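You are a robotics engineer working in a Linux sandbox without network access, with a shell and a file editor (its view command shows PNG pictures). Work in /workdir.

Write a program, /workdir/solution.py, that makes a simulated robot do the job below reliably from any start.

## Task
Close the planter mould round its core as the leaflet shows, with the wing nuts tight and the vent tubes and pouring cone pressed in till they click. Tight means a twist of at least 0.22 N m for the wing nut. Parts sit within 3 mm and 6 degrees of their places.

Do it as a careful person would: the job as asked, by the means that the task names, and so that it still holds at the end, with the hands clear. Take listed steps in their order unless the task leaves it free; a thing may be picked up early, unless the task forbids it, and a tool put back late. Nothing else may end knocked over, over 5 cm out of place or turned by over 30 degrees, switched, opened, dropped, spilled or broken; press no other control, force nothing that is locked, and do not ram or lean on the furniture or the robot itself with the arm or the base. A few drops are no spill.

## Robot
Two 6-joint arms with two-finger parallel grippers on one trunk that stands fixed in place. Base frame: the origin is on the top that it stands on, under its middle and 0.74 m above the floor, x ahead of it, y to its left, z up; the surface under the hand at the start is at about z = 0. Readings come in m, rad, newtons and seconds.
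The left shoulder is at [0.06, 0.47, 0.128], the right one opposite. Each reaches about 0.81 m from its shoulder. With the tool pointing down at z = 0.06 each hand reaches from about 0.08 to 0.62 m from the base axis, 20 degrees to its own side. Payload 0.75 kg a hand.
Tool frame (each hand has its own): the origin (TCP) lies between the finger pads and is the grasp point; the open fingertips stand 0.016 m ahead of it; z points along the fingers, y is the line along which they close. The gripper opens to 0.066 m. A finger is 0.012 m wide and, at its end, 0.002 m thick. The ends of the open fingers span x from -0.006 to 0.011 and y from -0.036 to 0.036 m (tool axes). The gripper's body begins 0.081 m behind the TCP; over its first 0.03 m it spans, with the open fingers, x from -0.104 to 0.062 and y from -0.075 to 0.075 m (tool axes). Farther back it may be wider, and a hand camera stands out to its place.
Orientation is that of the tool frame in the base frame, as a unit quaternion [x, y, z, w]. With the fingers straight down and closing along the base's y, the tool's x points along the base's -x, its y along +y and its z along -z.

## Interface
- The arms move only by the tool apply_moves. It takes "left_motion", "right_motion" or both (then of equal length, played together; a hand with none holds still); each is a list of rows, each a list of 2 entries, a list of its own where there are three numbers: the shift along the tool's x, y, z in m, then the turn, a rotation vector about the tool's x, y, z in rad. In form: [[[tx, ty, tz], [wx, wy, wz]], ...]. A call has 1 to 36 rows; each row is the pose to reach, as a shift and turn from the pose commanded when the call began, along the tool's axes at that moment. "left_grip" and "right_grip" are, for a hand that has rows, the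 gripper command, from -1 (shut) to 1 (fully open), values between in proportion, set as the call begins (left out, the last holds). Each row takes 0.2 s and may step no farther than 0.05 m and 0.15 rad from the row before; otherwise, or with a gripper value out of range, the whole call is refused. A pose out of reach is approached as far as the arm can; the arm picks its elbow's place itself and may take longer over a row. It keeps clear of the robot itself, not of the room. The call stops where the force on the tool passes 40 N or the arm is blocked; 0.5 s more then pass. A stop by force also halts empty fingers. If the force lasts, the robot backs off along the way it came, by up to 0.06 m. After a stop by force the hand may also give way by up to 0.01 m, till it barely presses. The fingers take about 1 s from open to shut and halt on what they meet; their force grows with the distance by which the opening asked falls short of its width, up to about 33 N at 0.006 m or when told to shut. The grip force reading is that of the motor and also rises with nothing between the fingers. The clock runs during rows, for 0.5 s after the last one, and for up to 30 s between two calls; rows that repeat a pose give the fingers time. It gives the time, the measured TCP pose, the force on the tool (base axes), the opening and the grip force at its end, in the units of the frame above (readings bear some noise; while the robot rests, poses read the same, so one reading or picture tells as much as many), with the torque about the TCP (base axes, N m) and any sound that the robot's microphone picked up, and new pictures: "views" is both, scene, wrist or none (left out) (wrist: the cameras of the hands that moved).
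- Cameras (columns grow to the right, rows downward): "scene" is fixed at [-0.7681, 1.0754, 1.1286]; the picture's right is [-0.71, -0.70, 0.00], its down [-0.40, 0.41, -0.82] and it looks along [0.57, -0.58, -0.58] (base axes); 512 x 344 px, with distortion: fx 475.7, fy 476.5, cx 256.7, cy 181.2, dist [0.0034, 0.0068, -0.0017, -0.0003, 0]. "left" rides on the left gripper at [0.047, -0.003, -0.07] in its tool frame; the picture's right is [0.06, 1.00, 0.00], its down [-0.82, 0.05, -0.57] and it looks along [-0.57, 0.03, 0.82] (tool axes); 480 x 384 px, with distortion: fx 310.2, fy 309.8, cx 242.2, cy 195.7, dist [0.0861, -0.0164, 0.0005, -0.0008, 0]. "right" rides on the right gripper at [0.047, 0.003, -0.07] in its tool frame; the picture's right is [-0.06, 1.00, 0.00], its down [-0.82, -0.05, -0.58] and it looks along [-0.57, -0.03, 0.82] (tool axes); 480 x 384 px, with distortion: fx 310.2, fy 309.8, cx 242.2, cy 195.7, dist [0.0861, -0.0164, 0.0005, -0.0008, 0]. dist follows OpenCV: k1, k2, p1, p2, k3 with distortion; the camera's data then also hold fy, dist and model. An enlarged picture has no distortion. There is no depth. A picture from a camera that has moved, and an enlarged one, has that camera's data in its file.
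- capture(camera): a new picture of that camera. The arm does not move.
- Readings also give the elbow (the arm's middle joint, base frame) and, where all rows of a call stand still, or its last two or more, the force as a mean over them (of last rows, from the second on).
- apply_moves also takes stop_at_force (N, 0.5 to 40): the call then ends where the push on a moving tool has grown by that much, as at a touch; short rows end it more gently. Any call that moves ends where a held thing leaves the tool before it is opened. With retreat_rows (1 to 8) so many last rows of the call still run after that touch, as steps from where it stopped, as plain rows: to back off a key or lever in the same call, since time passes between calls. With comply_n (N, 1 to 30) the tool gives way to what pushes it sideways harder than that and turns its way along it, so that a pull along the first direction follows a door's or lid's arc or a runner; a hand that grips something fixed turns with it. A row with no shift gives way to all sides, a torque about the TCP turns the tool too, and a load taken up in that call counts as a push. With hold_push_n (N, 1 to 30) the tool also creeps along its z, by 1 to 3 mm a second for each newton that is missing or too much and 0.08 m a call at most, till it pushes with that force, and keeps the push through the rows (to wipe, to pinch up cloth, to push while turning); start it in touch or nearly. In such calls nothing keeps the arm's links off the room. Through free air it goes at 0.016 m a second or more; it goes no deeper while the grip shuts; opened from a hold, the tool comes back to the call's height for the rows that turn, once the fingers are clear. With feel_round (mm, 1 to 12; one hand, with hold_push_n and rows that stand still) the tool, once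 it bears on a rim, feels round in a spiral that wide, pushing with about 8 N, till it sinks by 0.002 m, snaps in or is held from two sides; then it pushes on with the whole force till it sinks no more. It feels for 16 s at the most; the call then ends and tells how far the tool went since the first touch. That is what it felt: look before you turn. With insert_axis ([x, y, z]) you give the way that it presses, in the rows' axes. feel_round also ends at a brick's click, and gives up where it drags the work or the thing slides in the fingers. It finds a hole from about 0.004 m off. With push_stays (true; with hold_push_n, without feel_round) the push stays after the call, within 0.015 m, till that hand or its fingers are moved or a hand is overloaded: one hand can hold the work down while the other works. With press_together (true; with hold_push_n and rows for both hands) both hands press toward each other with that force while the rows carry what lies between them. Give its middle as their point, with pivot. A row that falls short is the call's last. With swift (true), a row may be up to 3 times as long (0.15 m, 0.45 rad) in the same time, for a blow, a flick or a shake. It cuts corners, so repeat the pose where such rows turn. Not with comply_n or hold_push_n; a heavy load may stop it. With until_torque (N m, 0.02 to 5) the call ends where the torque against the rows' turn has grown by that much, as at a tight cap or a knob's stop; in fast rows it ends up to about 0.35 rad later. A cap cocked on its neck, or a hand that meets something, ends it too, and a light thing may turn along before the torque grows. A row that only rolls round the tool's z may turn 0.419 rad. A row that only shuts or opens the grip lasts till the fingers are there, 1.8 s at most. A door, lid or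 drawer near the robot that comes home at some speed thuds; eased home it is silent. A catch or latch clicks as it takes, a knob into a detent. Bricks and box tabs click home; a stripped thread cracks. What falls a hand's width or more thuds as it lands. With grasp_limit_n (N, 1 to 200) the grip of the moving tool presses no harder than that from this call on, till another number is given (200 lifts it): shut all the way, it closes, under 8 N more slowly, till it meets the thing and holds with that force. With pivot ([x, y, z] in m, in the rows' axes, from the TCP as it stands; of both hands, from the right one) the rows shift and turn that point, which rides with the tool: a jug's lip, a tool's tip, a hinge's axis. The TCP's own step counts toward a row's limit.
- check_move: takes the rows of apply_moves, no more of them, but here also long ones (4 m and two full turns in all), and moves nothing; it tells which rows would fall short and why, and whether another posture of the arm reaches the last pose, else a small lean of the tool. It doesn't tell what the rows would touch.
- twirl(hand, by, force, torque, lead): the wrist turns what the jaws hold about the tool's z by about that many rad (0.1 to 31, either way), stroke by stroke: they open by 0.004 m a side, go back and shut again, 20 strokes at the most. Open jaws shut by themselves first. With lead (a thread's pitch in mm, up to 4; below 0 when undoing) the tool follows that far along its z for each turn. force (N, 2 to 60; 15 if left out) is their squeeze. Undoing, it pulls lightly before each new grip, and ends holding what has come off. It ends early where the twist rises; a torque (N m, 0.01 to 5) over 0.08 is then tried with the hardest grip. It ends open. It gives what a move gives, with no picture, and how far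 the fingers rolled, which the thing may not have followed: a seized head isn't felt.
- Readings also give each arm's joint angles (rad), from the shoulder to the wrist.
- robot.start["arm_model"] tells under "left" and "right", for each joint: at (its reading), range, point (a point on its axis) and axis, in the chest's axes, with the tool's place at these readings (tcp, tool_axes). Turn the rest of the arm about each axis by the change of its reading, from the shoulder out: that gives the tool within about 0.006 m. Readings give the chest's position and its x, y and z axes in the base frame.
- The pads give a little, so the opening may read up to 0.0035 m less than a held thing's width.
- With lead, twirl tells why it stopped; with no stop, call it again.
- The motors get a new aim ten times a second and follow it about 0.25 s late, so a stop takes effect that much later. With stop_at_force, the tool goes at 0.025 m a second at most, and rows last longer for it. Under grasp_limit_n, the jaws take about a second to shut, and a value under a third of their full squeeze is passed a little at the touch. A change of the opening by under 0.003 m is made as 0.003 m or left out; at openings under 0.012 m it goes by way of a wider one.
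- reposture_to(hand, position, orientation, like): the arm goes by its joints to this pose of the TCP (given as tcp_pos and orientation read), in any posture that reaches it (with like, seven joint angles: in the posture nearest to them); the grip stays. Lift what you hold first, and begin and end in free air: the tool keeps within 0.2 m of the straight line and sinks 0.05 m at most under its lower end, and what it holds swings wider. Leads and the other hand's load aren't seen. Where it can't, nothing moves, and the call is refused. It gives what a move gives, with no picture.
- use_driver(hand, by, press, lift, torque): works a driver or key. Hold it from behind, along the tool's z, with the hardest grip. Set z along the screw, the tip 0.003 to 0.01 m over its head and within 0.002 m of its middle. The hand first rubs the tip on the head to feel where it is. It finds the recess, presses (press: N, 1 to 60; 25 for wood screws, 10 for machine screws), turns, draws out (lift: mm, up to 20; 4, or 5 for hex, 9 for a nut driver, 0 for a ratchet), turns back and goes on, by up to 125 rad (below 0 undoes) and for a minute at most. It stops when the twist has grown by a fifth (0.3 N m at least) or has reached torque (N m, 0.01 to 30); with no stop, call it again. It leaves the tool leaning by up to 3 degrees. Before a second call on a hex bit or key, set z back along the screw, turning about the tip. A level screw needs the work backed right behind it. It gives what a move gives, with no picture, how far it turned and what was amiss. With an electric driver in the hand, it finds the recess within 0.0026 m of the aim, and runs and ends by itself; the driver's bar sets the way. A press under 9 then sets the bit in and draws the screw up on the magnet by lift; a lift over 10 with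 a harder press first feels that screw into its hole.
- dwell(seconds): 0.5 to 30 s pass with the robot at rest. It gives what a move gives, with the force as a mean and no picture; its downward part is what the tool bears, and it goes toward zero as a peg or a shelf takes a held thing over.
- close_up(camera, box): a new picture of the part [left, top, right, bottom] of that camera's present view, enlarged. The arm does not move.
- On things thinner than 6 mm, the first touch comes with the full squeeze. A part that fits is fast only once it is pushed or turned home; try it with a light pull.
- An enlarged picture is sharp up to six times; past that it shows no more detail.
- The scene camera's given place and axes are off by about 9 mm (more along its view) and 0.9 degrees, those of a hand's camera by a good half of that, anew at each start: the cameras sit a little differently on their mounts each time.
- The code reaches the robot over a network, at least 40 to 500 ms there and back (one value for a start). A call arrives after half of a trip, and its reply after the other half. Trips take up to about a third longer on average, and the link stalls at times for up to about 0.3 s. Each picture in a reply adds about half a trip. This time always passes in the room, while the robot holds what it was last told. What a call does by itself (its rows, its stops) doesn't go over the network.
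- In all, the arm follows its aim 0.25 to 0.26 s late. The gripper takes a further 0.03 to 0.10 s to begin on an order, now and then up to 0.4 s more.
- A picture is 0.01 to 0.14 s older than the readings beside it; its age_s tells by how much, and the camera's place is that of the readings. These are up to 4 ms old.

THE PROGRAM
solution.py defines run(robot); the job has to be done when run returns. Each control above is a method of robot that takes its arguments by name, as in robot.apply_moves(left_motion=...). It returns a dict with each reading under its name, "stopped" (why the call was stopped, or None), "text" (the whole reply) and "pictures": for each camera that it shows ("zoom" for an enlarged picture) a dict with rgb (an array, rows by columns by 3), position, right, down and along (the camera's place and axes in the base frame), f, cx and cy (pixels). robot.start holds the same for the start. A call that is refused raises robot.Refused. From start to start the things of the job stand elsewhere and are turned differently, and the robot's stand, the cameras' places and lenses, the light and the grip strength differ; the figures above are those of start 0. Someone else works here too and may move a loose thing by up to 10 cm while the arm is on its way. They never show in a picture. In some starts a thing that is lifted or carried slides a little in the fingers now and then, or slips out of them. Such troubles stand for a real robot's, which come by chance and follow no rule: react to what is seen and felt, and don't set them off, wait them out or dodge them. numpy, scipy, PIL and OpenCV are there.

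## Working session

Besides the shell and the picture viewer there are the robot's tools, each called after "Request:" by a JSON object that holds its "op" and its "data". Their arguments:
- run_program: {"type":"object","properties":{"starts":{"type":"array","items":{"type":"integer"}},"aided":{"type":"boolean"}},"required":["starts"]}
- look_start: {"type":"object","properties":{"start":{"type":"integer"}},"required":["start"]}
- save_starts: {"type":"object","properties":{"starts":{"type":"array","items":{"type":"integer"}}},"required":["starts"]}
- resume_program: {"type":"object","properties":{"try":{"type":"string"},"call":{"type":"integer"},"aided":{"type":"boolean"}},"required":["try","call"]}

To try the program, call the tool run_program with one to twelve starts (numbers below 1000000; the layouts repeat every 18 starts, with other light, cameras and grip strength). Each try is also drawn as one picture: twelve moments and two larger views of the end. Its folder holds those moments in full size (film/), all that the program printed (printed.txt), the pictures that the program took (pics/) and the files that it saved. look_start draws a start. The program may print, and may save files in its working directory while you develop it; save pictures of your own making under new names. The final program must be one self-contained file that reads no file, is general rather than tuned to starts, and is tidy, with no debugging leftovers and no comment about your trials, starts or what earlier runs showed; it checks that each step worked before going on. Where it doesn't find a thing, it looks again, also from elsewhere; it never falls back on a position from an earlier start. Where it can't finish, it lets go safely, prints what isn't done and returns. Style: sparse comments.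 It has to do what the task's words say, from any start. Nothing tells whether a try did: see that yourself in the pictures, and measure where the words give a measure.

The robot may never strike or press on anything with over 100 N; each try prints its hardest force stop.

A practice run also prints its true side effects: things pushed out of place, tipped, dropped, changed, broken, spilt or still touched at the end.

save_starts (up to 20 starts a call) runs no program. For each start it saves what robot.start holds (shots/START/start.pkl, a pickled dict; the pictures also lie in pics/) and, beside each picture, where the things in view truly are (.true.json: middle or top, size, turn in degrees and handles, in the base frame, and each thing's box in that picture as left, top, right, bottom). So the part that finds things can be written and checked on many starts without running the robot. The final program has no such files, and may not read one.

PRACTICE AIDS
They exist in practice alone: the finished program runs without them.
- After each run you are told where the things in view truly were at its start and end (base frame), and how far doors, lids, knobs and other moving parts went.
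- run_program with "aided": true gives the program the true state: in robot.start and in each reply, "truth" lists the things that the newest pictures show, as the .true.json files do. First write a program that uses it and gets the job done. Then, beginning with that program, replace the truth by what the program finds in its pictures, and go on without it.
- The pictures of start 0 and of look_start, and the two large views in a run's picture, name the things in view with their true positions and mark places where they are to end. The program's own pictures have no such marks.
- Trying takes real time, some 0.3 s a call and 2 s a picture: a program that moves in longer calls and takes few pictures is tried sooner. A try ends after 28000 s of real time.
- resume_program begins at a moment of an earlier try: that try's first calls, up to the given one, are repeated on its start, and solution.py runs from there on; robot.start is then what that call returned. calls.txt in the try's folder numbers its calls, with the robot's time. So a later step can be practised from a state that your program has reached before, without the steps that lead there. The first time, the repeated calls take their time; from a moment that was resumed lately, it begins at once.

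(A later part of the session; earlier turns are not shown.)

```bash
cd /workdir && cat src/d_arm.py src/e_fit.py
```

```text
# ---------------------------------------------------------------- arms

UPPER, FORE, HAND = np.array([0.05955, 0, 0.3]), 0.3, 0.1997
NUDGE = 0.011       # a joint takes no notice of a much smaller change of its command
SUBSETS = [np.nonzero([k >> j & 1 for j in range(6)])[0] for k in range(1, 64)]
JOINTS = [0, 1, 3, 4, 5, 6]


def spin(axis, a):
    R = np.zeros(np.shape(a) + (3, 3))
    i, j = (axis + 1) % 3, (axis + 2) % 3
    R[..., axis, axis] = 1
    R[..., i, i] = R[..., j, j] = np.cos(a)
    R[..., j, i], R[..., i, j] = np.sin(a), -np.sin(a)
    return R


def frames(p, R):
    T = np.zeros(R.shape[:-2] + (4, 4))
    T[..., :3, :3], T[..., :3, 3], T[..., 3, 3] = R, p, 1
    return T


def camera_frame(pic):
    u, _, vt = np.linalg.svd(np.c_[pic["right"], pic["down"], pic["along"]])
    return frame(pic["position"], u @ vt)


class Arm:
    """One arm. Joint angles q are the true ones: the readings plus the calibrated offsets."""

    def __init__(self, robot, side):
        self.robot, self.side = robot, side
        model = robot.start["arm_model"][side]
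        self.shoulder = np.add(model["point"][1], robot.start["chest position"])
        self.limits = np.array(model["range"])[JOINTS]
        self.sense = np.sign(model["axis"][0][2]) ** np.array([1, 0, 0, 1, 0, 1])
        self.offset, self.sag, self.way = np.zeros((3, 6))
        self.read(robot.start)
        self.forget()
        self.nominal = inv(self.tool) @ camera_frame(robot.start["pictures"][side])
        self.mount = self.nominal
        self.gain = table_gain(robot.start["pictures"][side]["rgb"])
        self.held = self.grip = self.grasp = self.hold = None
        self.snaps = 0

    def chain(self, q):
        """Elbow, wrist and tool pose."""
        base = spin(2, q[..., 0])
        fore = base @ spin(1, q[..., 1] + q[..., 2] - np.pi / 2)
        R = fore @ spin(0, q[..., 3]) @ spin(1, q[..., 4] + np.pi / 2) @ spin(2, q[..., 5])
        elbow = self.shoulder + base @ spin(1, q[..., 1]) @ UPPER
        wrist = elbow + FORE * fore[..., 0]
        return elbow, wrist, frames(wrist + HAND * R[..., 2], R)

    def fk(self, q):
        return self.chain(q)[2]

    def ik(self, T):
        w = T[..., :3, 3] - HAND * T[..., :3, 2] - self.shoulder
        yaw, rise = np.arctan2(w[..., 1], w[..., 0]), np.arctan2(w[..., 2], norm(w[..., :2], axis=-1))
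        d, a = norm(w, axis=-1), norm(UPPER)
        upper = np.pi / 2 - rise - np.arccos(np.clip((a * a + d * d - FORE ** 2) / (2 * a * d), -1, 1))
        upper -= np.arctan2(UPPER[0], UPPER[2])
        pitch = np.arccos(np.clip((FORE ** 2 + d * d - a * a) / (2 * FORE * d), -1, 1)) - rise
        M = np.swapaxes(spin(2, yaw) @ spin(1, pitch), -1, -2) @ T[..., :3, :3]
        return np.stack([yaw, upper, pitch + np.pi / 2 - upper, np.arctan2(M[..., 1, 2], -M[..., 2, 2]),
                         np.arccos(np.clip(M[..., 0, 2], -1, 1)), np.arctan2(M[..., 0, 1], -M[..., 0, 0])], -1)

    def slack(self, q):
        read = q - self.offset
        return np.minimum(read - self.limits[:, 0], self.limits[:, 1] - read).min(-1)

    def ease(self, q):
        """How far a posture is from the joints' stops, from singular postures and from the hand meeting the arm."""
        bend, roll = np.sin(q[..., 4]), q[..., 5]
        housing = np.arccos((bend * (25 * abs(np.sin(roll)) - 107 * np.cos(roll)) - 67 * np.cos(q[..., 4])) / 129)
        own = np.minimum.reduce([q[..., 2] - 0.4, 2.7 - q[..., 2], q[..., 4] - 0.3, 2.6 - abs(q[..., 3]),
                                 housing - 0.45])
        return np.minimum(self.slack(q) - 0.04, own)

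    def read(self, reply):
        get = lambda name: reply[self.side + "_" + name]
        self.q = self.ik(frame(get("tcp_pos"), Rotation.from_quat(get("orientation")).as_matrix())) + self.offset
        self.tool = self.fk(self.q)
        self.gap, self.squeeze = get("finger_gap"), get("gripper_force")
        self.force, self.torque = np.array(get("ft_force")), np.array(get("torque"))
        self.reply = reply

    def call(self, name, **args):
        reply = getattr(self.robot, name)(**args)
        self.read(reply)
        self.snaps += "snap" in str(reply.get("heard"))
        return reply

    def play(self, rows, opening=None, **args):
        """False if the robot stopped early."""
        if opening is not None:
            args[self.side + "_grip"] = float(np.clip(2 * opening / OPEN - 1, -1, 1))
        reply = self.call("apply_moves", **{self.side + "_motion": rows}, **args)
        if reply["stopped"] or "out of reach" in reply["text"] or abs(self.command + self.offset - self.q).max() > 0.2:
            self.forget()
            return False
        return True

    def rows(self, commands, step):
        """Rows through the joint commands, for as far as one call goes, and the commands that are left."""
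        origin, rows, last = inv(self.fk(self.command)), [], np.zeros(6)
        commands = list(commands)
        while commands and len(rows) < 32 and norm(last[3:]) < 2.4:
            share = 1.0
            for _ in range(12):
                q = self.command + share * (commands[0] - self.command)
                row = untwist(origin @ self.fk(q))
                excess = max(norm(row[:3] - last[:3]) / step, norm(row[3:] - last[3:]) / min(0.14, 12 * step))
                if excess <= 1:
                    break
                share /= np.ceil(excess)
            if share == 1.0:
                commands.pop(0)
            rows.append([row[:3].tolist(), row[3:].tolist()])
            self.command, last = q, row
        return rows, commands

    def send(self, commands, step=0.045, **args):
        while len(commands):
            rows, commands = self.rows(commands, step)
            if not self.play(rows, **args):
                return False
        return True

    def set_fingers(self, opening):
        self.send([self.command] * 2, opening=opening)

    def roll(self, by, step=0.41, wait=0, nudge=(0, 0, 0), **args):
        """Turns the last joint, after waiting for the fingers and shifting the tool by a nudge in base axes."""
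        origin, n = self.fk(self.command), int(abs(by) / step) + 1
        offset = (origin[:3, :3].T @ nudge).tolist()
        self.command = self.ik(shift(*nudge) @ origin) + [0, 0, 0, 0, 0, by]
        return self.play([[offset, [0, 0, by * max(k, 0) / n]] for k in range(1 - wait, n + 1)], **args)

    def push(self, force, rows=2, **args):
        """Presses straight down."""
        down = (self.tool[:3, :3].T @ -EZ).tolist()
        self.play([[[0, 0, 0], [0, 0, 0]]] * rows, hold_push_n=force, insert_axis=down, **args)
        self.forget()

    def aim(self, q, way):
        """The command at which the joints, moving the given way, come to rest at q despite weight and friction."""
        upper = UPPER[0] * np.cos(q[1]) + UPPER[2] * np.sin(q[1])
        pitch = q[1] + q[2] - np.pi / 2
        fore = FORE * np.cos(pitch)
        hand = HAND * (np.cos(pitch) * np.cos(q[4]) - np.sin(pitch) * np.sin(q[4]) * np.cos(q[3]))
        shoulder, elbow = upper + 0.64 * fore + 0.21 * hand, fore + 0.37 * hand
        friction = np.array([4.8, 2.6 + 29.6 * abs(shoulder), 7.2 + 8 * elbow, 3.7, 3.1, 6])
        weight = np.array([0, -52.3 * shoulder, -35.5 * elbow, 9 * np.sin(q[3]) * np.sin(q[4]), -20 * hand, 0])
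        return q - self.offset + self.sag + 1e-3 * (weight + way * friction)

    def forget(self):
        """For after the robot has changed the commanded pose by itself."""
        self.way = np.zeros(6)
        self.command, self.lost = self.aim(self.q, self.way), True

    def sync(self):
        """Makes the commanded pose known again; in free air only."""
        if self.lost:
            T = self.fk(self.command)
            try:
                self.call("reposture_to", hand=self.side, position=T[:3, 3].tolist(),
                          orientation=Rotation.from_matrix(T[:3, :3]).as_quat().tolist(),
                          like=np.insert(self.sense * self.command, 2, 0).tolist())
                self.lost = False
            except self.robot.Refused:
                pass

    def learn(self, moved, gain):
        miss = moved * (self.command - self.aim(self.q, self.way))
        if self.lost:
            self.command = self.command - np.clip(miss, -0.02, 0.02)
        else:
            self.sag = self.sag + gain * np.clip(miss, -0.015, 0.015)

    def follow(self, path, touching=False, **args):
        """Goes through joint angles, leading each joint by its friction."""
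        commands, at, command, run = [], self.q, self.command, np.zeros(6)
        for q in path:
            moves = abs(q - at) > 0.004
            way = np.where(moves, np.sign(q - at), self.way)
            if not commands:
                commands.append(command + 0.8 * (self.aim(at, way) - self.aim(at, self.way)))
            run = np.where(way == self.way, run, 0) + moves * abs(q - at)
            at, command, self.way = np.where(moves, q, at), np.where(moves, self.aim(q, way), command), way
            commands.append(command)
        done = self.send(commands, **args)
        if done and not touching:
            self.learn(run > NUDGE, 0.25)
        return done

    def jacobian(self, point):
        q = self.q + 1e-5 * np.eye(6)
        return np.array([np.r_[apply(T, point) - apply(self.tool, point), rotvec(T @ inv(self.tool))]
                         for T in self.fk(q)]).T / 1e-5

    def error(self, T, point=(0, 0, 0)):
        """The shift of a point of the tool and the turn that are missing to pose T, in base axes."""
        return np.r_[apply(T, point) - apply(self.tool, point), rotvec(T @ inv(self.tool))]

    def settle(self, T, point=(0, 0, 0), level=0.5 * MM, height=1.5 * MM, tilt=0.8 * DEG, tries=10):
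        """Each move of a joint ends a little off by chance, so only the joints that matter are moved again."""
        weight = 1 / np.array([level, level, height, tilt, tilt, tilt])
        for _ in range(tries):
            e = weight * self.error(T, point)
            if max(norm(e[:2]), abs(e[2]), norm(e[3:])) < 1:
                return True
            J = weight[:, None] * self.jacobian(point)
            plans = []
            for joints in SUBSETS:
                d = np.linalg.lstsq(J[:, joints], e, rcond=None)[0]
                plans.append((norm(e - J[:, joints] @ d) ** 2 + (0.0018 * norm(J[:, joints])) ** 2, joints, d))
            _, joints, d = min(plans, key=lambda plan: plan[0])
            change = np.zeros(6)
            change[joints] = d
            moved = change != 0
            self.way = np.where(moved, np.sign(change), self.way)
            command = np.where(moved, self.aim(self.q + change, self.way), self.command)
            short = moved & ((command - self.command) * self.way < NUDGE)
            back = np.where(short, np.minimum(command * self.way, self.command * self.way) - NUDGE, 0) * self.way
            back = np.where(short, back, self.command)
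            if self.send([back, back, command] if short.any() else [command]):
                self.learn(moved, 0.4)
        return False
# ---------------------------------------------------------------- fitting models to pictures

class Shot:
    """A picture of a wrist camera with the joint readings it was taken at, or of the scene camera."""

    def __init__(self, arm, pic):
        self.arm, self.view = arm, View(pic, arm.gain if arm else table_gain(pic["rgb"]))
        self.given = camera_frame(pic)
        if arm:
            self.gap, self.read = arm.gap, arm.ik(self.given @ inv(arm.nominal))

    def fingers(self):
        return [(fingers(self.gap), inv(self.arm.mount))] if self.arm else []

    def tool(self):
        return self.arm.fk(self.read + self.arm.offset)

    def camera(self):
        return self.tool() @ self.arm.mount if self.arm else self.given

    def pixels(self, P):
        return self.view.project(apply(inv(self.camera()), P))


class Fit:
    """The pose near a guess at which a mesh's edges lie on the pictures' edges.

    The guess is good to `spread` (shift in mm, turn in degrees) in the frame `axes`;
    `error` is how far off an edge may be at first; `around` lists what, besides the fingers, can hide the mesh.
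    """

    def __init__(self, mesh, guess, shots, axes, spread, error, around=(), count=220):
        cameras = [inv(shot.camera()) for shot in shots]
        scale = [shot.view.f / norm(apply(C @ guess, mesh.V.mean(0))) for shot, C in zip(shots, cameras)]
        others = [[] if around is None else shot.fingers() + [(m, C @ T) for m, T in around]
                  for shot, C in zip(shots, cameras)]
        weight = 1 / (np.array(spread) * np.repeat([MM, DEG], 3))
        pose = guess
        for _ in range(6):
            sigmas = [max(1.3, error * s) for s in scale]
            self.edges = [Edges(shot.view, mesh, C @ pose, Stage([(mesh, C @ pose)] + hiding), 2.5 * sigma + 1, count)
                          for shot, C, hiding, sigma in zip(shots, cameras, others, sigmas)]
            for share in (1, 0.85, 0.7, 0.6):
                terms = [e.equations(C @ pose, max(1.3, share * sigma))
                         for e, C, sigma in zip(self.edges, cameras, sigmas)]
                self.information, g = (sum(t) for t in zip(*terms))
                J = weight[:, None] * adjoint(inv(axes) @ pose)
                r = weight * untwist(inv(axes) @ pose @ inv(guess) @ axes)
                pose = pose @ twist(np.linalg.solve(self.information + J.T @ J, g - J.T @ r))
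            if max(sigmas) < 2.5:
                break
            error *= 0.42
        self.pose, self.seen = pose, sum(e.weight.sum() for e in self.edges)
        self.quality = sum(e.sure @ e.weight for e in self.edges) / (self.seen + 3)
        self.support = sum(e.strength @ e.weight for e in self.edges) / (self.seen + 3)


def root(information, shift_floor, turn_floor):
    """Whitening matrix for a fit's error, with a floor under its precision."""
    covariance = inv(information + 1e-3 * np.eye(6)) + np.diag(np.repeat([shift_floor, turn_floor], 3) ** 2)
    return np.linalg.cholesky(inv(covariance)).T


class Calibration:
    """Finds the arms' joint offsets and camera mounts from views of the fingers and of things on the table."""

    SPREAD = np.tile(np.r_[[2 * DEG] * 6, 4 * MM, 4 * MM, 8 * MM, [0.6 * DEG] * 3], 2)

    def __init__(self, arms):
        self.arms, self.x, self.sightings = arms, np.zeros(24), {}

    def add(self, shot, thing, fit):
        floor = (0.2 * MM, 0.06 * DEG) if thing else (0.3 * MM, 0.3 * DEG)
        self.sightings[shot, thing] = inv(fit.pose) @ shot.camera(), root(fit.information, *floor)

    def add_fingers(self, shots, errors):
        for error in errors:
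            for shot in shots:
                tool = shot.tool()
                self.add(shot, None, Fit(fingers(shot.gap), tool, [shot], tool, (6, 6, 12, 1, 1, 1), error, None, 120))
            self.solve()

    def residuals(self, x, origins):
        for arm, own in zip(self.arms, x[:24].reshape(2, 12)):
            arm.offset, arm.mount = own[:6], arm.nominal @ twist(own[6:])
        for (thing, origin), own in zip(origins.items(), x[24:].reshape(-1, 3)):
            thing.pose = origin @ flat(*own)
        cameras = {shot: inv(shot.camera()) for shot in {shot for shot, _ in self.sightings}}
        return np.array([W @ untwist(T @ (cameras[shot] @ thing.pose if thing else inv(shot.arm.mount)))
                         for (shot, thing), (T, W) in self.sightings.items()])

    def solve(self):
        before = [arm.offset.copy() for arm in self.arms]
        origins = {t: flat(*t.pose[:2, 3], heading(t.pose[:, 0])) for _, t in self.sightings if t}
        x = np.r_[self.x, np.zeros(3 * len(origins))]
        spread = np.r_[self.SPREAD, [0.1, 0.1, 0.5] * len(origins)]
        for _ in range(4):
            r = self.residuals(x, origins)
            J = np.stack([self.residuals(x + 1e-6 * e, origins) - r for e in np.eye(len(x))], -1) * 1e6
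            w = 1 / (1 + (r ** 2).sum(1) / (20 + 3 * np.median((r ** 2).sum(1))))
            H = np.einsum("nij,nik,n->jk", J, J, w) + np.diag(spread ** -2)
            x = x - np.linalg.solve(H, np.einsum("nij,ni,n->j", J, r, w) + x / spread ** 2)
        self.x, self.misfit = x[:24], norm(self.residuals(x, origins), axis=1)
        for arm, old in zip(self.arms, before):
            arm.q = arm.q + arm.offset - old
            arm.tool = arm.fk(arm.q)
```

```bash
cd /workdir && cat src/f_plan.py src/h_hands.py
```

```text
# ---------------------------------------------------------------- clearance and routes

FINGER_POINTS, BODY_POINTS = surface(FINGERS[0], 0.008), surface(BODY, 0.015)


def hand_points(opening, load=None):
    """The hand and what it holds, in the tool's frame."""
    one = FINGER_POINTS + [0, opening / 2, 0]
    return np.concatenate([one, one * [1, -1, 1], BODY_POINTS] + ([] if load is None else [load]))


class Map:
    """Heights of what stands on the table, grown by several margins."""

    CELL, CORNER, SHAPE = 0.002, np.array([-0.3, -0.9]), (600, 900)
    MARGINS = np.float32([0, 2, 4, 6, 8, 12, 18, 26]) * np.float32(MM)

    def __init__(self, meshes):
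        tri = np.concatenate([apply(T, m.V)[m.F[m.N @ T[2, :3] > 0.02]] for m, T in meshes])
        tri = tri[np.argsort(tri[:, :, 2].max(1))]
        cells = np.round(16 * (tri[:, :, 1::-1] - self.CORNER[::-1]) / self.CELL).astype(np.int32)
        height = np.full(self.SHAPE, -1, np.float32)
        for corners, z in zip(cells, tri[:, :, 2].max(1).tolist()):
            cv2.fillConvexPoly(height, corners, z, cv2.LINE_8, 4)
        layers = []
        for margin in self.MARGINS:
            r = int(round(margin / self.CELL))
            layers.append(cv2.dilate(height, (np.hypot(*np.mgrid[-r:r + 1, -r:r + 1]) < r + 0.45).astype(np.uint8)))
        self.layers = np.stack(layers, -1)

    def gaps(self, P):
        """Each point's distance from the things on the table; below 0 inside them."""
        cell = np.clip(np.round((P[..., :2] - self.CORNER) / self.CELL).astype(int), 0, np.array(self.SHAPE) - 1)
        above = P[..., 2:].astype(np.float32) - self.layers[cell[..., 0], cell[..., 1]]
        return np.minimum(above, self.MARGINS).max(-1)

    def clearance(self, arm, q, points, table=0.0):
        """For each posture in q. `table` is added to the height over the table top."""
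        out = []
        for chunk in np.array_split(q, len(q) // 60 + 1):
            elbow, wrist, T = arm.chain(chunk)
            P = placed(T, points)
            forearm = wrist[:, None] + np.linspace(0, 1, 12)[:, None] * (elbow - wrist)[:, None] - 0.04 * EZ
            gap = np.minimum(self.gaps(P).min(1), self.gaps(forearm).min(1))
            out.append(np.minimum(gap, P[..., 2].min(1) + table))
        return np.concatenate(out)


def line(arm, start, end, step=0.015):
    """Postures along a straight line between two poses of the tool, without the first."""
    move = untwist(inv(start) @ end)
    n = int(max(norm(move[:3]) / step, norm(move[3:]) / 0.1)) + 1
    return arm.ik(np.array([start @ twist(move * k / n) for k in range(1, n + 1)]))


def duration(path):
    return sum(abs((b - a) * [1.5, 1.5, 1.5, 1, 1, 1]).max() for a, b in zip(path, path[1:]))


def route(arm, goal, obstacles, points):
    """Postures that lead to a goal, rising at both ends and between them as far as needed, and their clearance."""
    def raised(q, heights):
        out = [arm.ik(shift(z=h) @ arm.fk(q)) for h in heights]
        return [(0, q)] + [(h, p) for h, p in zip(heights, out) if arm.ease(p) > min(0, arm.ease(q)) - 0.005
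                           and abs(p - q).max() < 1.5]

    def upright(q, h):
        return list(line(arm, arm.fk(q), shift(z=h) @ arm.fk(q), 0.04)) if h else []

    start, chance, options = arm.q, np.random.default_rng(0), []
    ends = [raised(q, (0.03, 0.06, 0.1, 0.15, 0.22)) for q in (start, goal)]
    ample = min([0.02] + [obstacles.clearance(arm, np.array([q for _, q in end]), points).max() - MM for end in ends])
    for up, a in ends[0]:
        for down, b in ends[1]:
            half = (a + b) / 2
            detours = half - [0, 0.2, 0, 0, 0, 0] + chance.normal(size=(240 // len(ends[0]) // len(ends[1]), 6)) * 0.35
            for middle in [m for _, m in raised(half, (0.07, 0.15, 0.25))] + [half - [0, 0.4, 0, 0, 0, 0], *detours]:
                options.append((duration([start, a, middle, b, goal]), up, down, [a, middle, b]))
    best = None
    for _, up, down, via in sorted(options, key=lambda o: o[0]):
        q = np.concatenate([np.linspace(a, b, int(duration([a, b]) / 0.06) + 2) for a, b in zip(via, via[1:])])
        floor = min(0, arm.ease(via[0]), arm.ease(via[2])) - 0.1
        within = arm.ease(q).min() > floor and arm.slack(via[1]) > 0.04
        gap = obstacles.clearance(arm, q[::4], points).min() if within else -1
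        if best is None or gap > best[0] + MM:
            gap = min(gap, obstacles.clearance(arm, q, points).min())
            if best is None or gap > best[0] + MM:
                best = gap, upright(start, up) + via[1:2] + upright(goal, down)[::-1] + [goal]
            if gap > ample:
                break
    return best[1], best[0]


BACK = shift(z=-0.055)
RELAY = 3           # the cost of putting a part down on its way


def cheapest(options, surcharge):
    """Of (cost, ...) tuples, the one that is cheapest with its surcharge; None if none is finite."""
    best = None
    for option in sorted((o for o in options if o[0] < np.inf), key=lambda o: o[0])[:400]:
        if best and option[0] >= best[0]:
            break
        cost = option[0] + surcharge(*option[1:])
        if cost < (best[0] if best else np.inf):
            best = (cost,) + option[1:]
    return best


class Planner:
    """Chooses the arm, the grip and the end pose for bringing a part from one place to another."""

    def __init__(self, arms, kind, obstacles, shelf=()):
        self.arms, self.kind, self.obstacles, self.shelf = arms, kind, obstacles, list(shelf)

    @staticmethod
    def strain(arm, tools):
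        ease = np.min([arm.ease(arm.ik(T)) for T in tools], 0)
        return np.where(ease > 0.02, 6 * np.maximum(0, 0.3 - ease), np.inf)

    def room(self, arm, grip, pose):
        """A cost for how near the open hand comes to other things."""
        q = arm.ik(pose @ grip.pose @ np.array([np.eye(4), BACK]))
        gap = self.obstacles.clearance(arm, q, hand_points(grip.opening), table=0.02).min()
        return max(0, 9 - gap / MM) ** 2 / 10 if gap > 0.0005 else np.inf

    def at_rest(self, arm, grip, poses):
        """The cost of taking the part, or of putting it down, at each of the poses."""
        T = poses @ grip.pose
        dip, low = grip.dip(T), (T[:, 2, :3] @ grip.bulk.T).min(1) + T[:, 2, 3]
        ok = (low > 0.004) & (dip < 0.004) & (T[:, 2, 2] < 0.1)
        cost = 2 * (1 + T[:, 2, 2]) + 2 * abs(T[:, 2, 1]) + 400 * dip + 200 * np.maximum(0, 0.012 - low)
        cost[~ok], T = np.inf, T[ok]
        if ok.any():
            cost[ok] += self.strain(arm, [T, T @ BACK, shift(z=0.06) @ T])
        return cost

    def take(self, arm, grip, pose):
        cost = self.at_rest(arm, grip, pose[None])[0]
        return cost + self.room(arm, grip, pose) if cost < np.inf else cost

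    def takes(self, pose, failed=()):
        options = [(self.take(arm, grip, pose) + 2 * failed.count(grip), arm, grip)
                   for arm in self.arms for grip in self.kind.grips]
        return sorted((o for o in options if o[0] < np.inf), key=lambda o: o[0])

    def end(self, arm, grip, goals, rise, near=None):
        """The cheapest of the goals for this grip, to be come at from `rise` above."""
        T = goals @ grip.pose
        costs = grip.cost + self.strain(arm, [T, shift(z=rise / 2) @ T, shift(z=rise) @ T, T @ BACK])
        if near is not None:
            costs = costs + 0.1 * abs(arm.ik(T) - near).max(1)
        return cheapest(zip(costs, goals), lambda goal: self.room(arm, grip, goal))

    def direct(self, takes, pose, goals, rise):
        ends = {}

        def surcharge(arm, grip):
            ends[arm, grip] = self.end(arm, grip, goals, rise, arm.ik(pose @ grip.pose))
            return ends[arm, grip][0] - grip.cost if ends[arm, grip] else np.inf

        best = cheapest([(c + grip.cost, arm, grip) for c, arm, grip in takes], surcharge)
        return best and best + (ends[best[1:]][1],)

    def spots(self, stands):
        """Poses at which the part could be put down, and a cost for each."""
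        grid = np.mgrid[0.12:0.53:0.035, -0.42:0.45:0.035].reshape(2, -1).T
        grid = grid[self.obstacles.gaps(np.c_[grid, np.zeros(len(grid))]) > 0.025]
        ground = np.array([flat(x, y, yaw * DEG) for x, y in grid for yaw in range(0, 360, 30)])
        poses = np.concatenate([ground @ rest for _, rest in stands])
        gap = self.obstacles.gaps(placed(poses, self.kind.points[::len(self.kind.points) // 30]) * [1, 1, 0]).min(1)
        costs = np.repeat([cost for cost, _ in stands], len(ground)) + 100 * (0.026 - gap)
        return np.array(list(poses[gap > 0.01]) + self.shelf), np.r_[costs[gap > 0.01], [0.5] * len(self.shelf)]

    def relay(self, takes, goals, rise):
        """A spot from which the part can be taken in a better way, if need be after one more such stop."""
        spots, stop = self.spots(self.kind.stands)
        if not (takes and len(spots)):
            return None
        stop += 0.5 * norm(spots[:, :2, 3] - goals[0, :2, 3], axis=1)
        hands = [(arm, grip) for arm in self.arms for grip in self.kind.grips]
        at = np.array([self.at_rest(*hand, spots) for hand in hands])
        ends = [row.min() + hand[1].cost < np.inf and self.end(*hand, goals, rise) for hand, row in zip(hands, at)]
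        ends = np.array([end[0] if end else np.inf for end in ends])
        onward = np.minimum(ends, RELAY + (at + stop + (at + ends[:, None]).min(0)).min(1))
        first = np.array([c + 2 * (grip.cost == np.inf) + at[hands.index((arm, grip))] for c, arm, grip in takes])
        second = at + onward[:, None]
        options = [(first[i, k] + stop[k] + second[j, k], takes[i][1:], hands[j], spots[k])
                   for k, (i, j) in enumerate(zip(first.argmin(0), second.argmin(0)))]
        best = cheapest(options, lambda a, b, spot: self.room(*a, spot) + self.room(*b, spot))
        return best and (best[0] + RELAY, *best[1], best[3])
# ---------------------------------------------------------------- moving about and looking

class Trouble(Exception):
    pass


class Thing:
    """seat: its place in the plate's frame once it has been put there; done: checked, and made fast if need be."""

    def __init__(self, kind, pose):
        self.kind, self.pose, self.seat, self.done = kind, pose, None, False
        self.failed, self.strokes = [], 0

    def centre(self):
        return apply(self.pose, self.kind.centre)

    def points(self):
        return apply(self.pose, self.kind.points)


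CAMERA_DOWN = turn(z=-QUARTER_TURN) @ turn(x=np.pi)


class Hands:
    """Both arms and what is known of the things on the table."""

    def __init__(self, robot):
        self.robot = robot
        self.arms = [Arm(robot, "left"), Arm(robot, "right")]
        self.things, self.fixtures, self.leaflet = [], [], []
        self.plate, self.last_seen, self.missed = None, {}, []

    def meshes(self, without=()):
        held = [arm.held for arm in self.arms]
        return [(t.kind.mesh, t.pose) for t in self.things if t not in without and t not in held]

    def map(self, without=(), extra=()):
        return Map(self.meshes(without) + STAND + BEYOND + self.fixtures + list(extra))

    def outline(self, arm, opening=None):
        load = arm.held and apply(arm.hold, arm.held.kind.points)
        return hand_points(max(arm.gap, opening or 0), load)

    def check_hold(self, arm):
        if arm.held and arm.gap < arm.grip.least - 0.0005:
            thing, arm.held = arm.held, None
            thing.pose = arm.tool @ arm.hold
            self.miss(thing)

    def miss(self, thing):
        self.things.remove(thing)
        self.last_seen[thing.kind] = thing.centre() * [1, 1, 0]
        self.missed.append(thing)
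        raise Trouble("a %s went missing" % thing.kind.name)

    def park(self, arm):
        q = np.array([np.sign(arm.shoulder[1]) * 0.25, -0.5, 1.9, 0, 1.5, 0])
        if abs(arm.q - q).max() > 0.2:
            self.go(arm, q)

    def go(self, arm, q, opening=None):
        for _ in range(3):
            arm.sync()
            path, gap = route(arm, q, self.map(), self.outline(arm, opening))
            self.note("go", arm.side, q, gap, len(path))
            if gap < 0:
                raise Trouble("no clear way for the %s arm" % arm.side)
            arrived = arm.follow(path, opening=opening)
            self.check_hold(arm)
            if arrived and abs(arm.q - q).max() < 0.12:
                return
            if arm.reply["stopped"]:
                break
        raise Trouble("the %s arm was stopped on its way" % arm.side)

    def travel(self, arm, T, opening=None):
        for other in self.arms:
            if other is not arm:
                self.park(other)
        self.go(arm, arm.ik(T), opening)

    def straight(self, arm, T, step=0.02, **args):
        arm.follow(line(arm, arm.tool, T), step=step, **args)
        self.check_hold(arm)

    def shoot(self, arm, points=None, margin=0.006):
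        """A picture, enlarged to the given points."""
        pic = self.robot.start["pictures"][arm.side]
        size = np.array(pic["rgb"].shape[1::-1])
        middle, half = size / 2, size / 2
        if points is not None:
            P = apply(inv(arm.tool @ arm.mount), points)
            z = np.maximum(P[:, 2:], 0.03)
            uv = P[:, :2] / z * pic["f"] * 1.02 + [pic["cx"], pic["cy"]]
            grow = margin * pic["f"] / z
            lo, hi = np.clip((uv - grow).min(0), 0, size), np.clip((uv + grow).max(0), 0, size)
            half = size / 2 * np.clip(((hi - lo) / size).max(), 0.2, 1)
            middle = np.clip((lo + hi) / 2, half, size - half)
        window = [int(round(v)) for v in np.r_[middle - half, middle + half]]
        return Shot(arm, self.robot.close_up(camera=arm.side, box=window)["pictures"]["zoom"])

    def gaze(self, arm, point, distance, yaw, pitch=0.0, roll=0.0):
        """Tool pose from which the camera looks at a point; yaw counts from the line from the shoulder."""
        bearing = heading(point - arm.shoulder) + yaw
        camera = frame(point) @ turn(z=bearing) @ turn(y=-pitch) @ turn(x=roll) @ shift(z=distance)
        return camera @ turn(z=np.pi) @ CAMERA_DOWN @ inv(arm.mount)

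    def usable(self, arm, poses, obstacles, margin=0.02):
        """The postures for those of the poses that are within reach and clear."""
        q = arm.ik(np.array(poses))
        q = q[arm.ease(q) > 0.03]
        return q[obstacles.clearance(arm, q, self.outline(arm)) > margin] if len(q) else q

    def tour(self, arm, postures):
        """Goes to each of the postures that can be reached, the nearest first."""
        postures = list(postures)
        while postures:
            q = postures.pop(np.argmin([duration([arm.q, q]) for q in postures]))
            try:
                self.travel(arm, arm.fk(q), OPEN)
            except Trouble:
                continue
            yield

    def go_and_see(self, point):
        """Brings a camera near a point from a new side; returns its arm."""
        obstacles, options = self.map(), []
        for arm in self.arms:
            poses = [self.gaze(arm, point, distance, yaw * DEG, pitch * DEG)
                     for yaw in range(0, 360, 30) for pitch in (15, 35) for distance in (0.18, 0.25)]
            for q in self.usable(arm, poses, obstacles):
                now, then = (apply(T, arm.mount[:3, 3]) - point for T in (arm.tool, arm.fk(q)))
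                options.append((duration([arm.q, q]) + 10 * norm(then) + 5 * (angle(now, then) < 0.5), arm, q))
        if not options:
            raise Trouble("there is no way to have a closer look")
        _, arm, q = min(options, key=lambda o: o[0])
        self.travel(arm, arm.fk(q), OPEN)
        return arm

    def survey(self, places, distance, count, earlier=()):
        """Pictures that, with earlier ones, show the places on the table as often as can be."""
        def shows(camera):
            P = apply(inv(camera), places)
            u, v = abs(P[:, 0] / P[:, 2]), P[:, 1] / P[:, 2]
            return ((u < 0.68) & (abs(v) < 0.53) & ((v < -0.28) | (u < 0.35 + 0.3 * v))) / norm(P, axis=1)

        obstacles, options = self.map(), []
        for arm in self.arms:
            poses = [self.gaze(arm, p, distance, yaw * DEG, lean * DEG) for p in places[::len(places) // 50 + 1]
                     for yaw in range(0, 360, 45) for lean in (0, 15, 35)]
            options += [(arm, q) for q in self.usable(arm, poses, obstacles)]
        worth = np.array([shows(arm.fk(q) @ arm.mount) for arm, q in options])
        want = 0.2 ** sum((shows(shot.camera()) > 0 for shot in earlier), np.zeros(len(places)))
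        chosen, shots = [], []
        for _ in range(count if options else 0):
            k = np.argmax(worth @ want)
            chosen.append(options[k])
            want *= 1 - 0.8 * (worth[k] > 0)
        for arm in self.arms:
            shots += [self.shoot(arm) for _ in self.tour(arm, [q for a, q in chosen if a is arm])]
        return shots

    def varied_views(self, arm, point, count):
        poses = [self.gaze(arm, point, 0.28, yaw * DEG, pitch * DEG, roll * DEG)
                 for yaw in range(-165, 180, 30) for pitch in (0, 20, 40) for roll in (-20, 0, 20)]
        q = self.usable(arm, poses, self.map())
        chosen = [q[norm(q - arm.q, axis=1).argmin()]]
        while len(chosen) < count:
            chosen.append(q[norm((q[:, None] - chosen) * [2, 2, 2, 1, 1.5, 0.5], axis=2).min(1).argmax()])
        return chosen

    def around(self, thing, arm=None):
        """What may hide a thing."""
        near = [t for t in self.things if norm(t.centre() - thing.centre()) > 0.25]
        out = self.meshes(near + [thing])
        if arm is not None and arm.held not in (None, thing):
            out.append((arm.held.kind.mesh, arm.tool @ arm.hold))
        return out

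    def note(self, *what):
        pass
```

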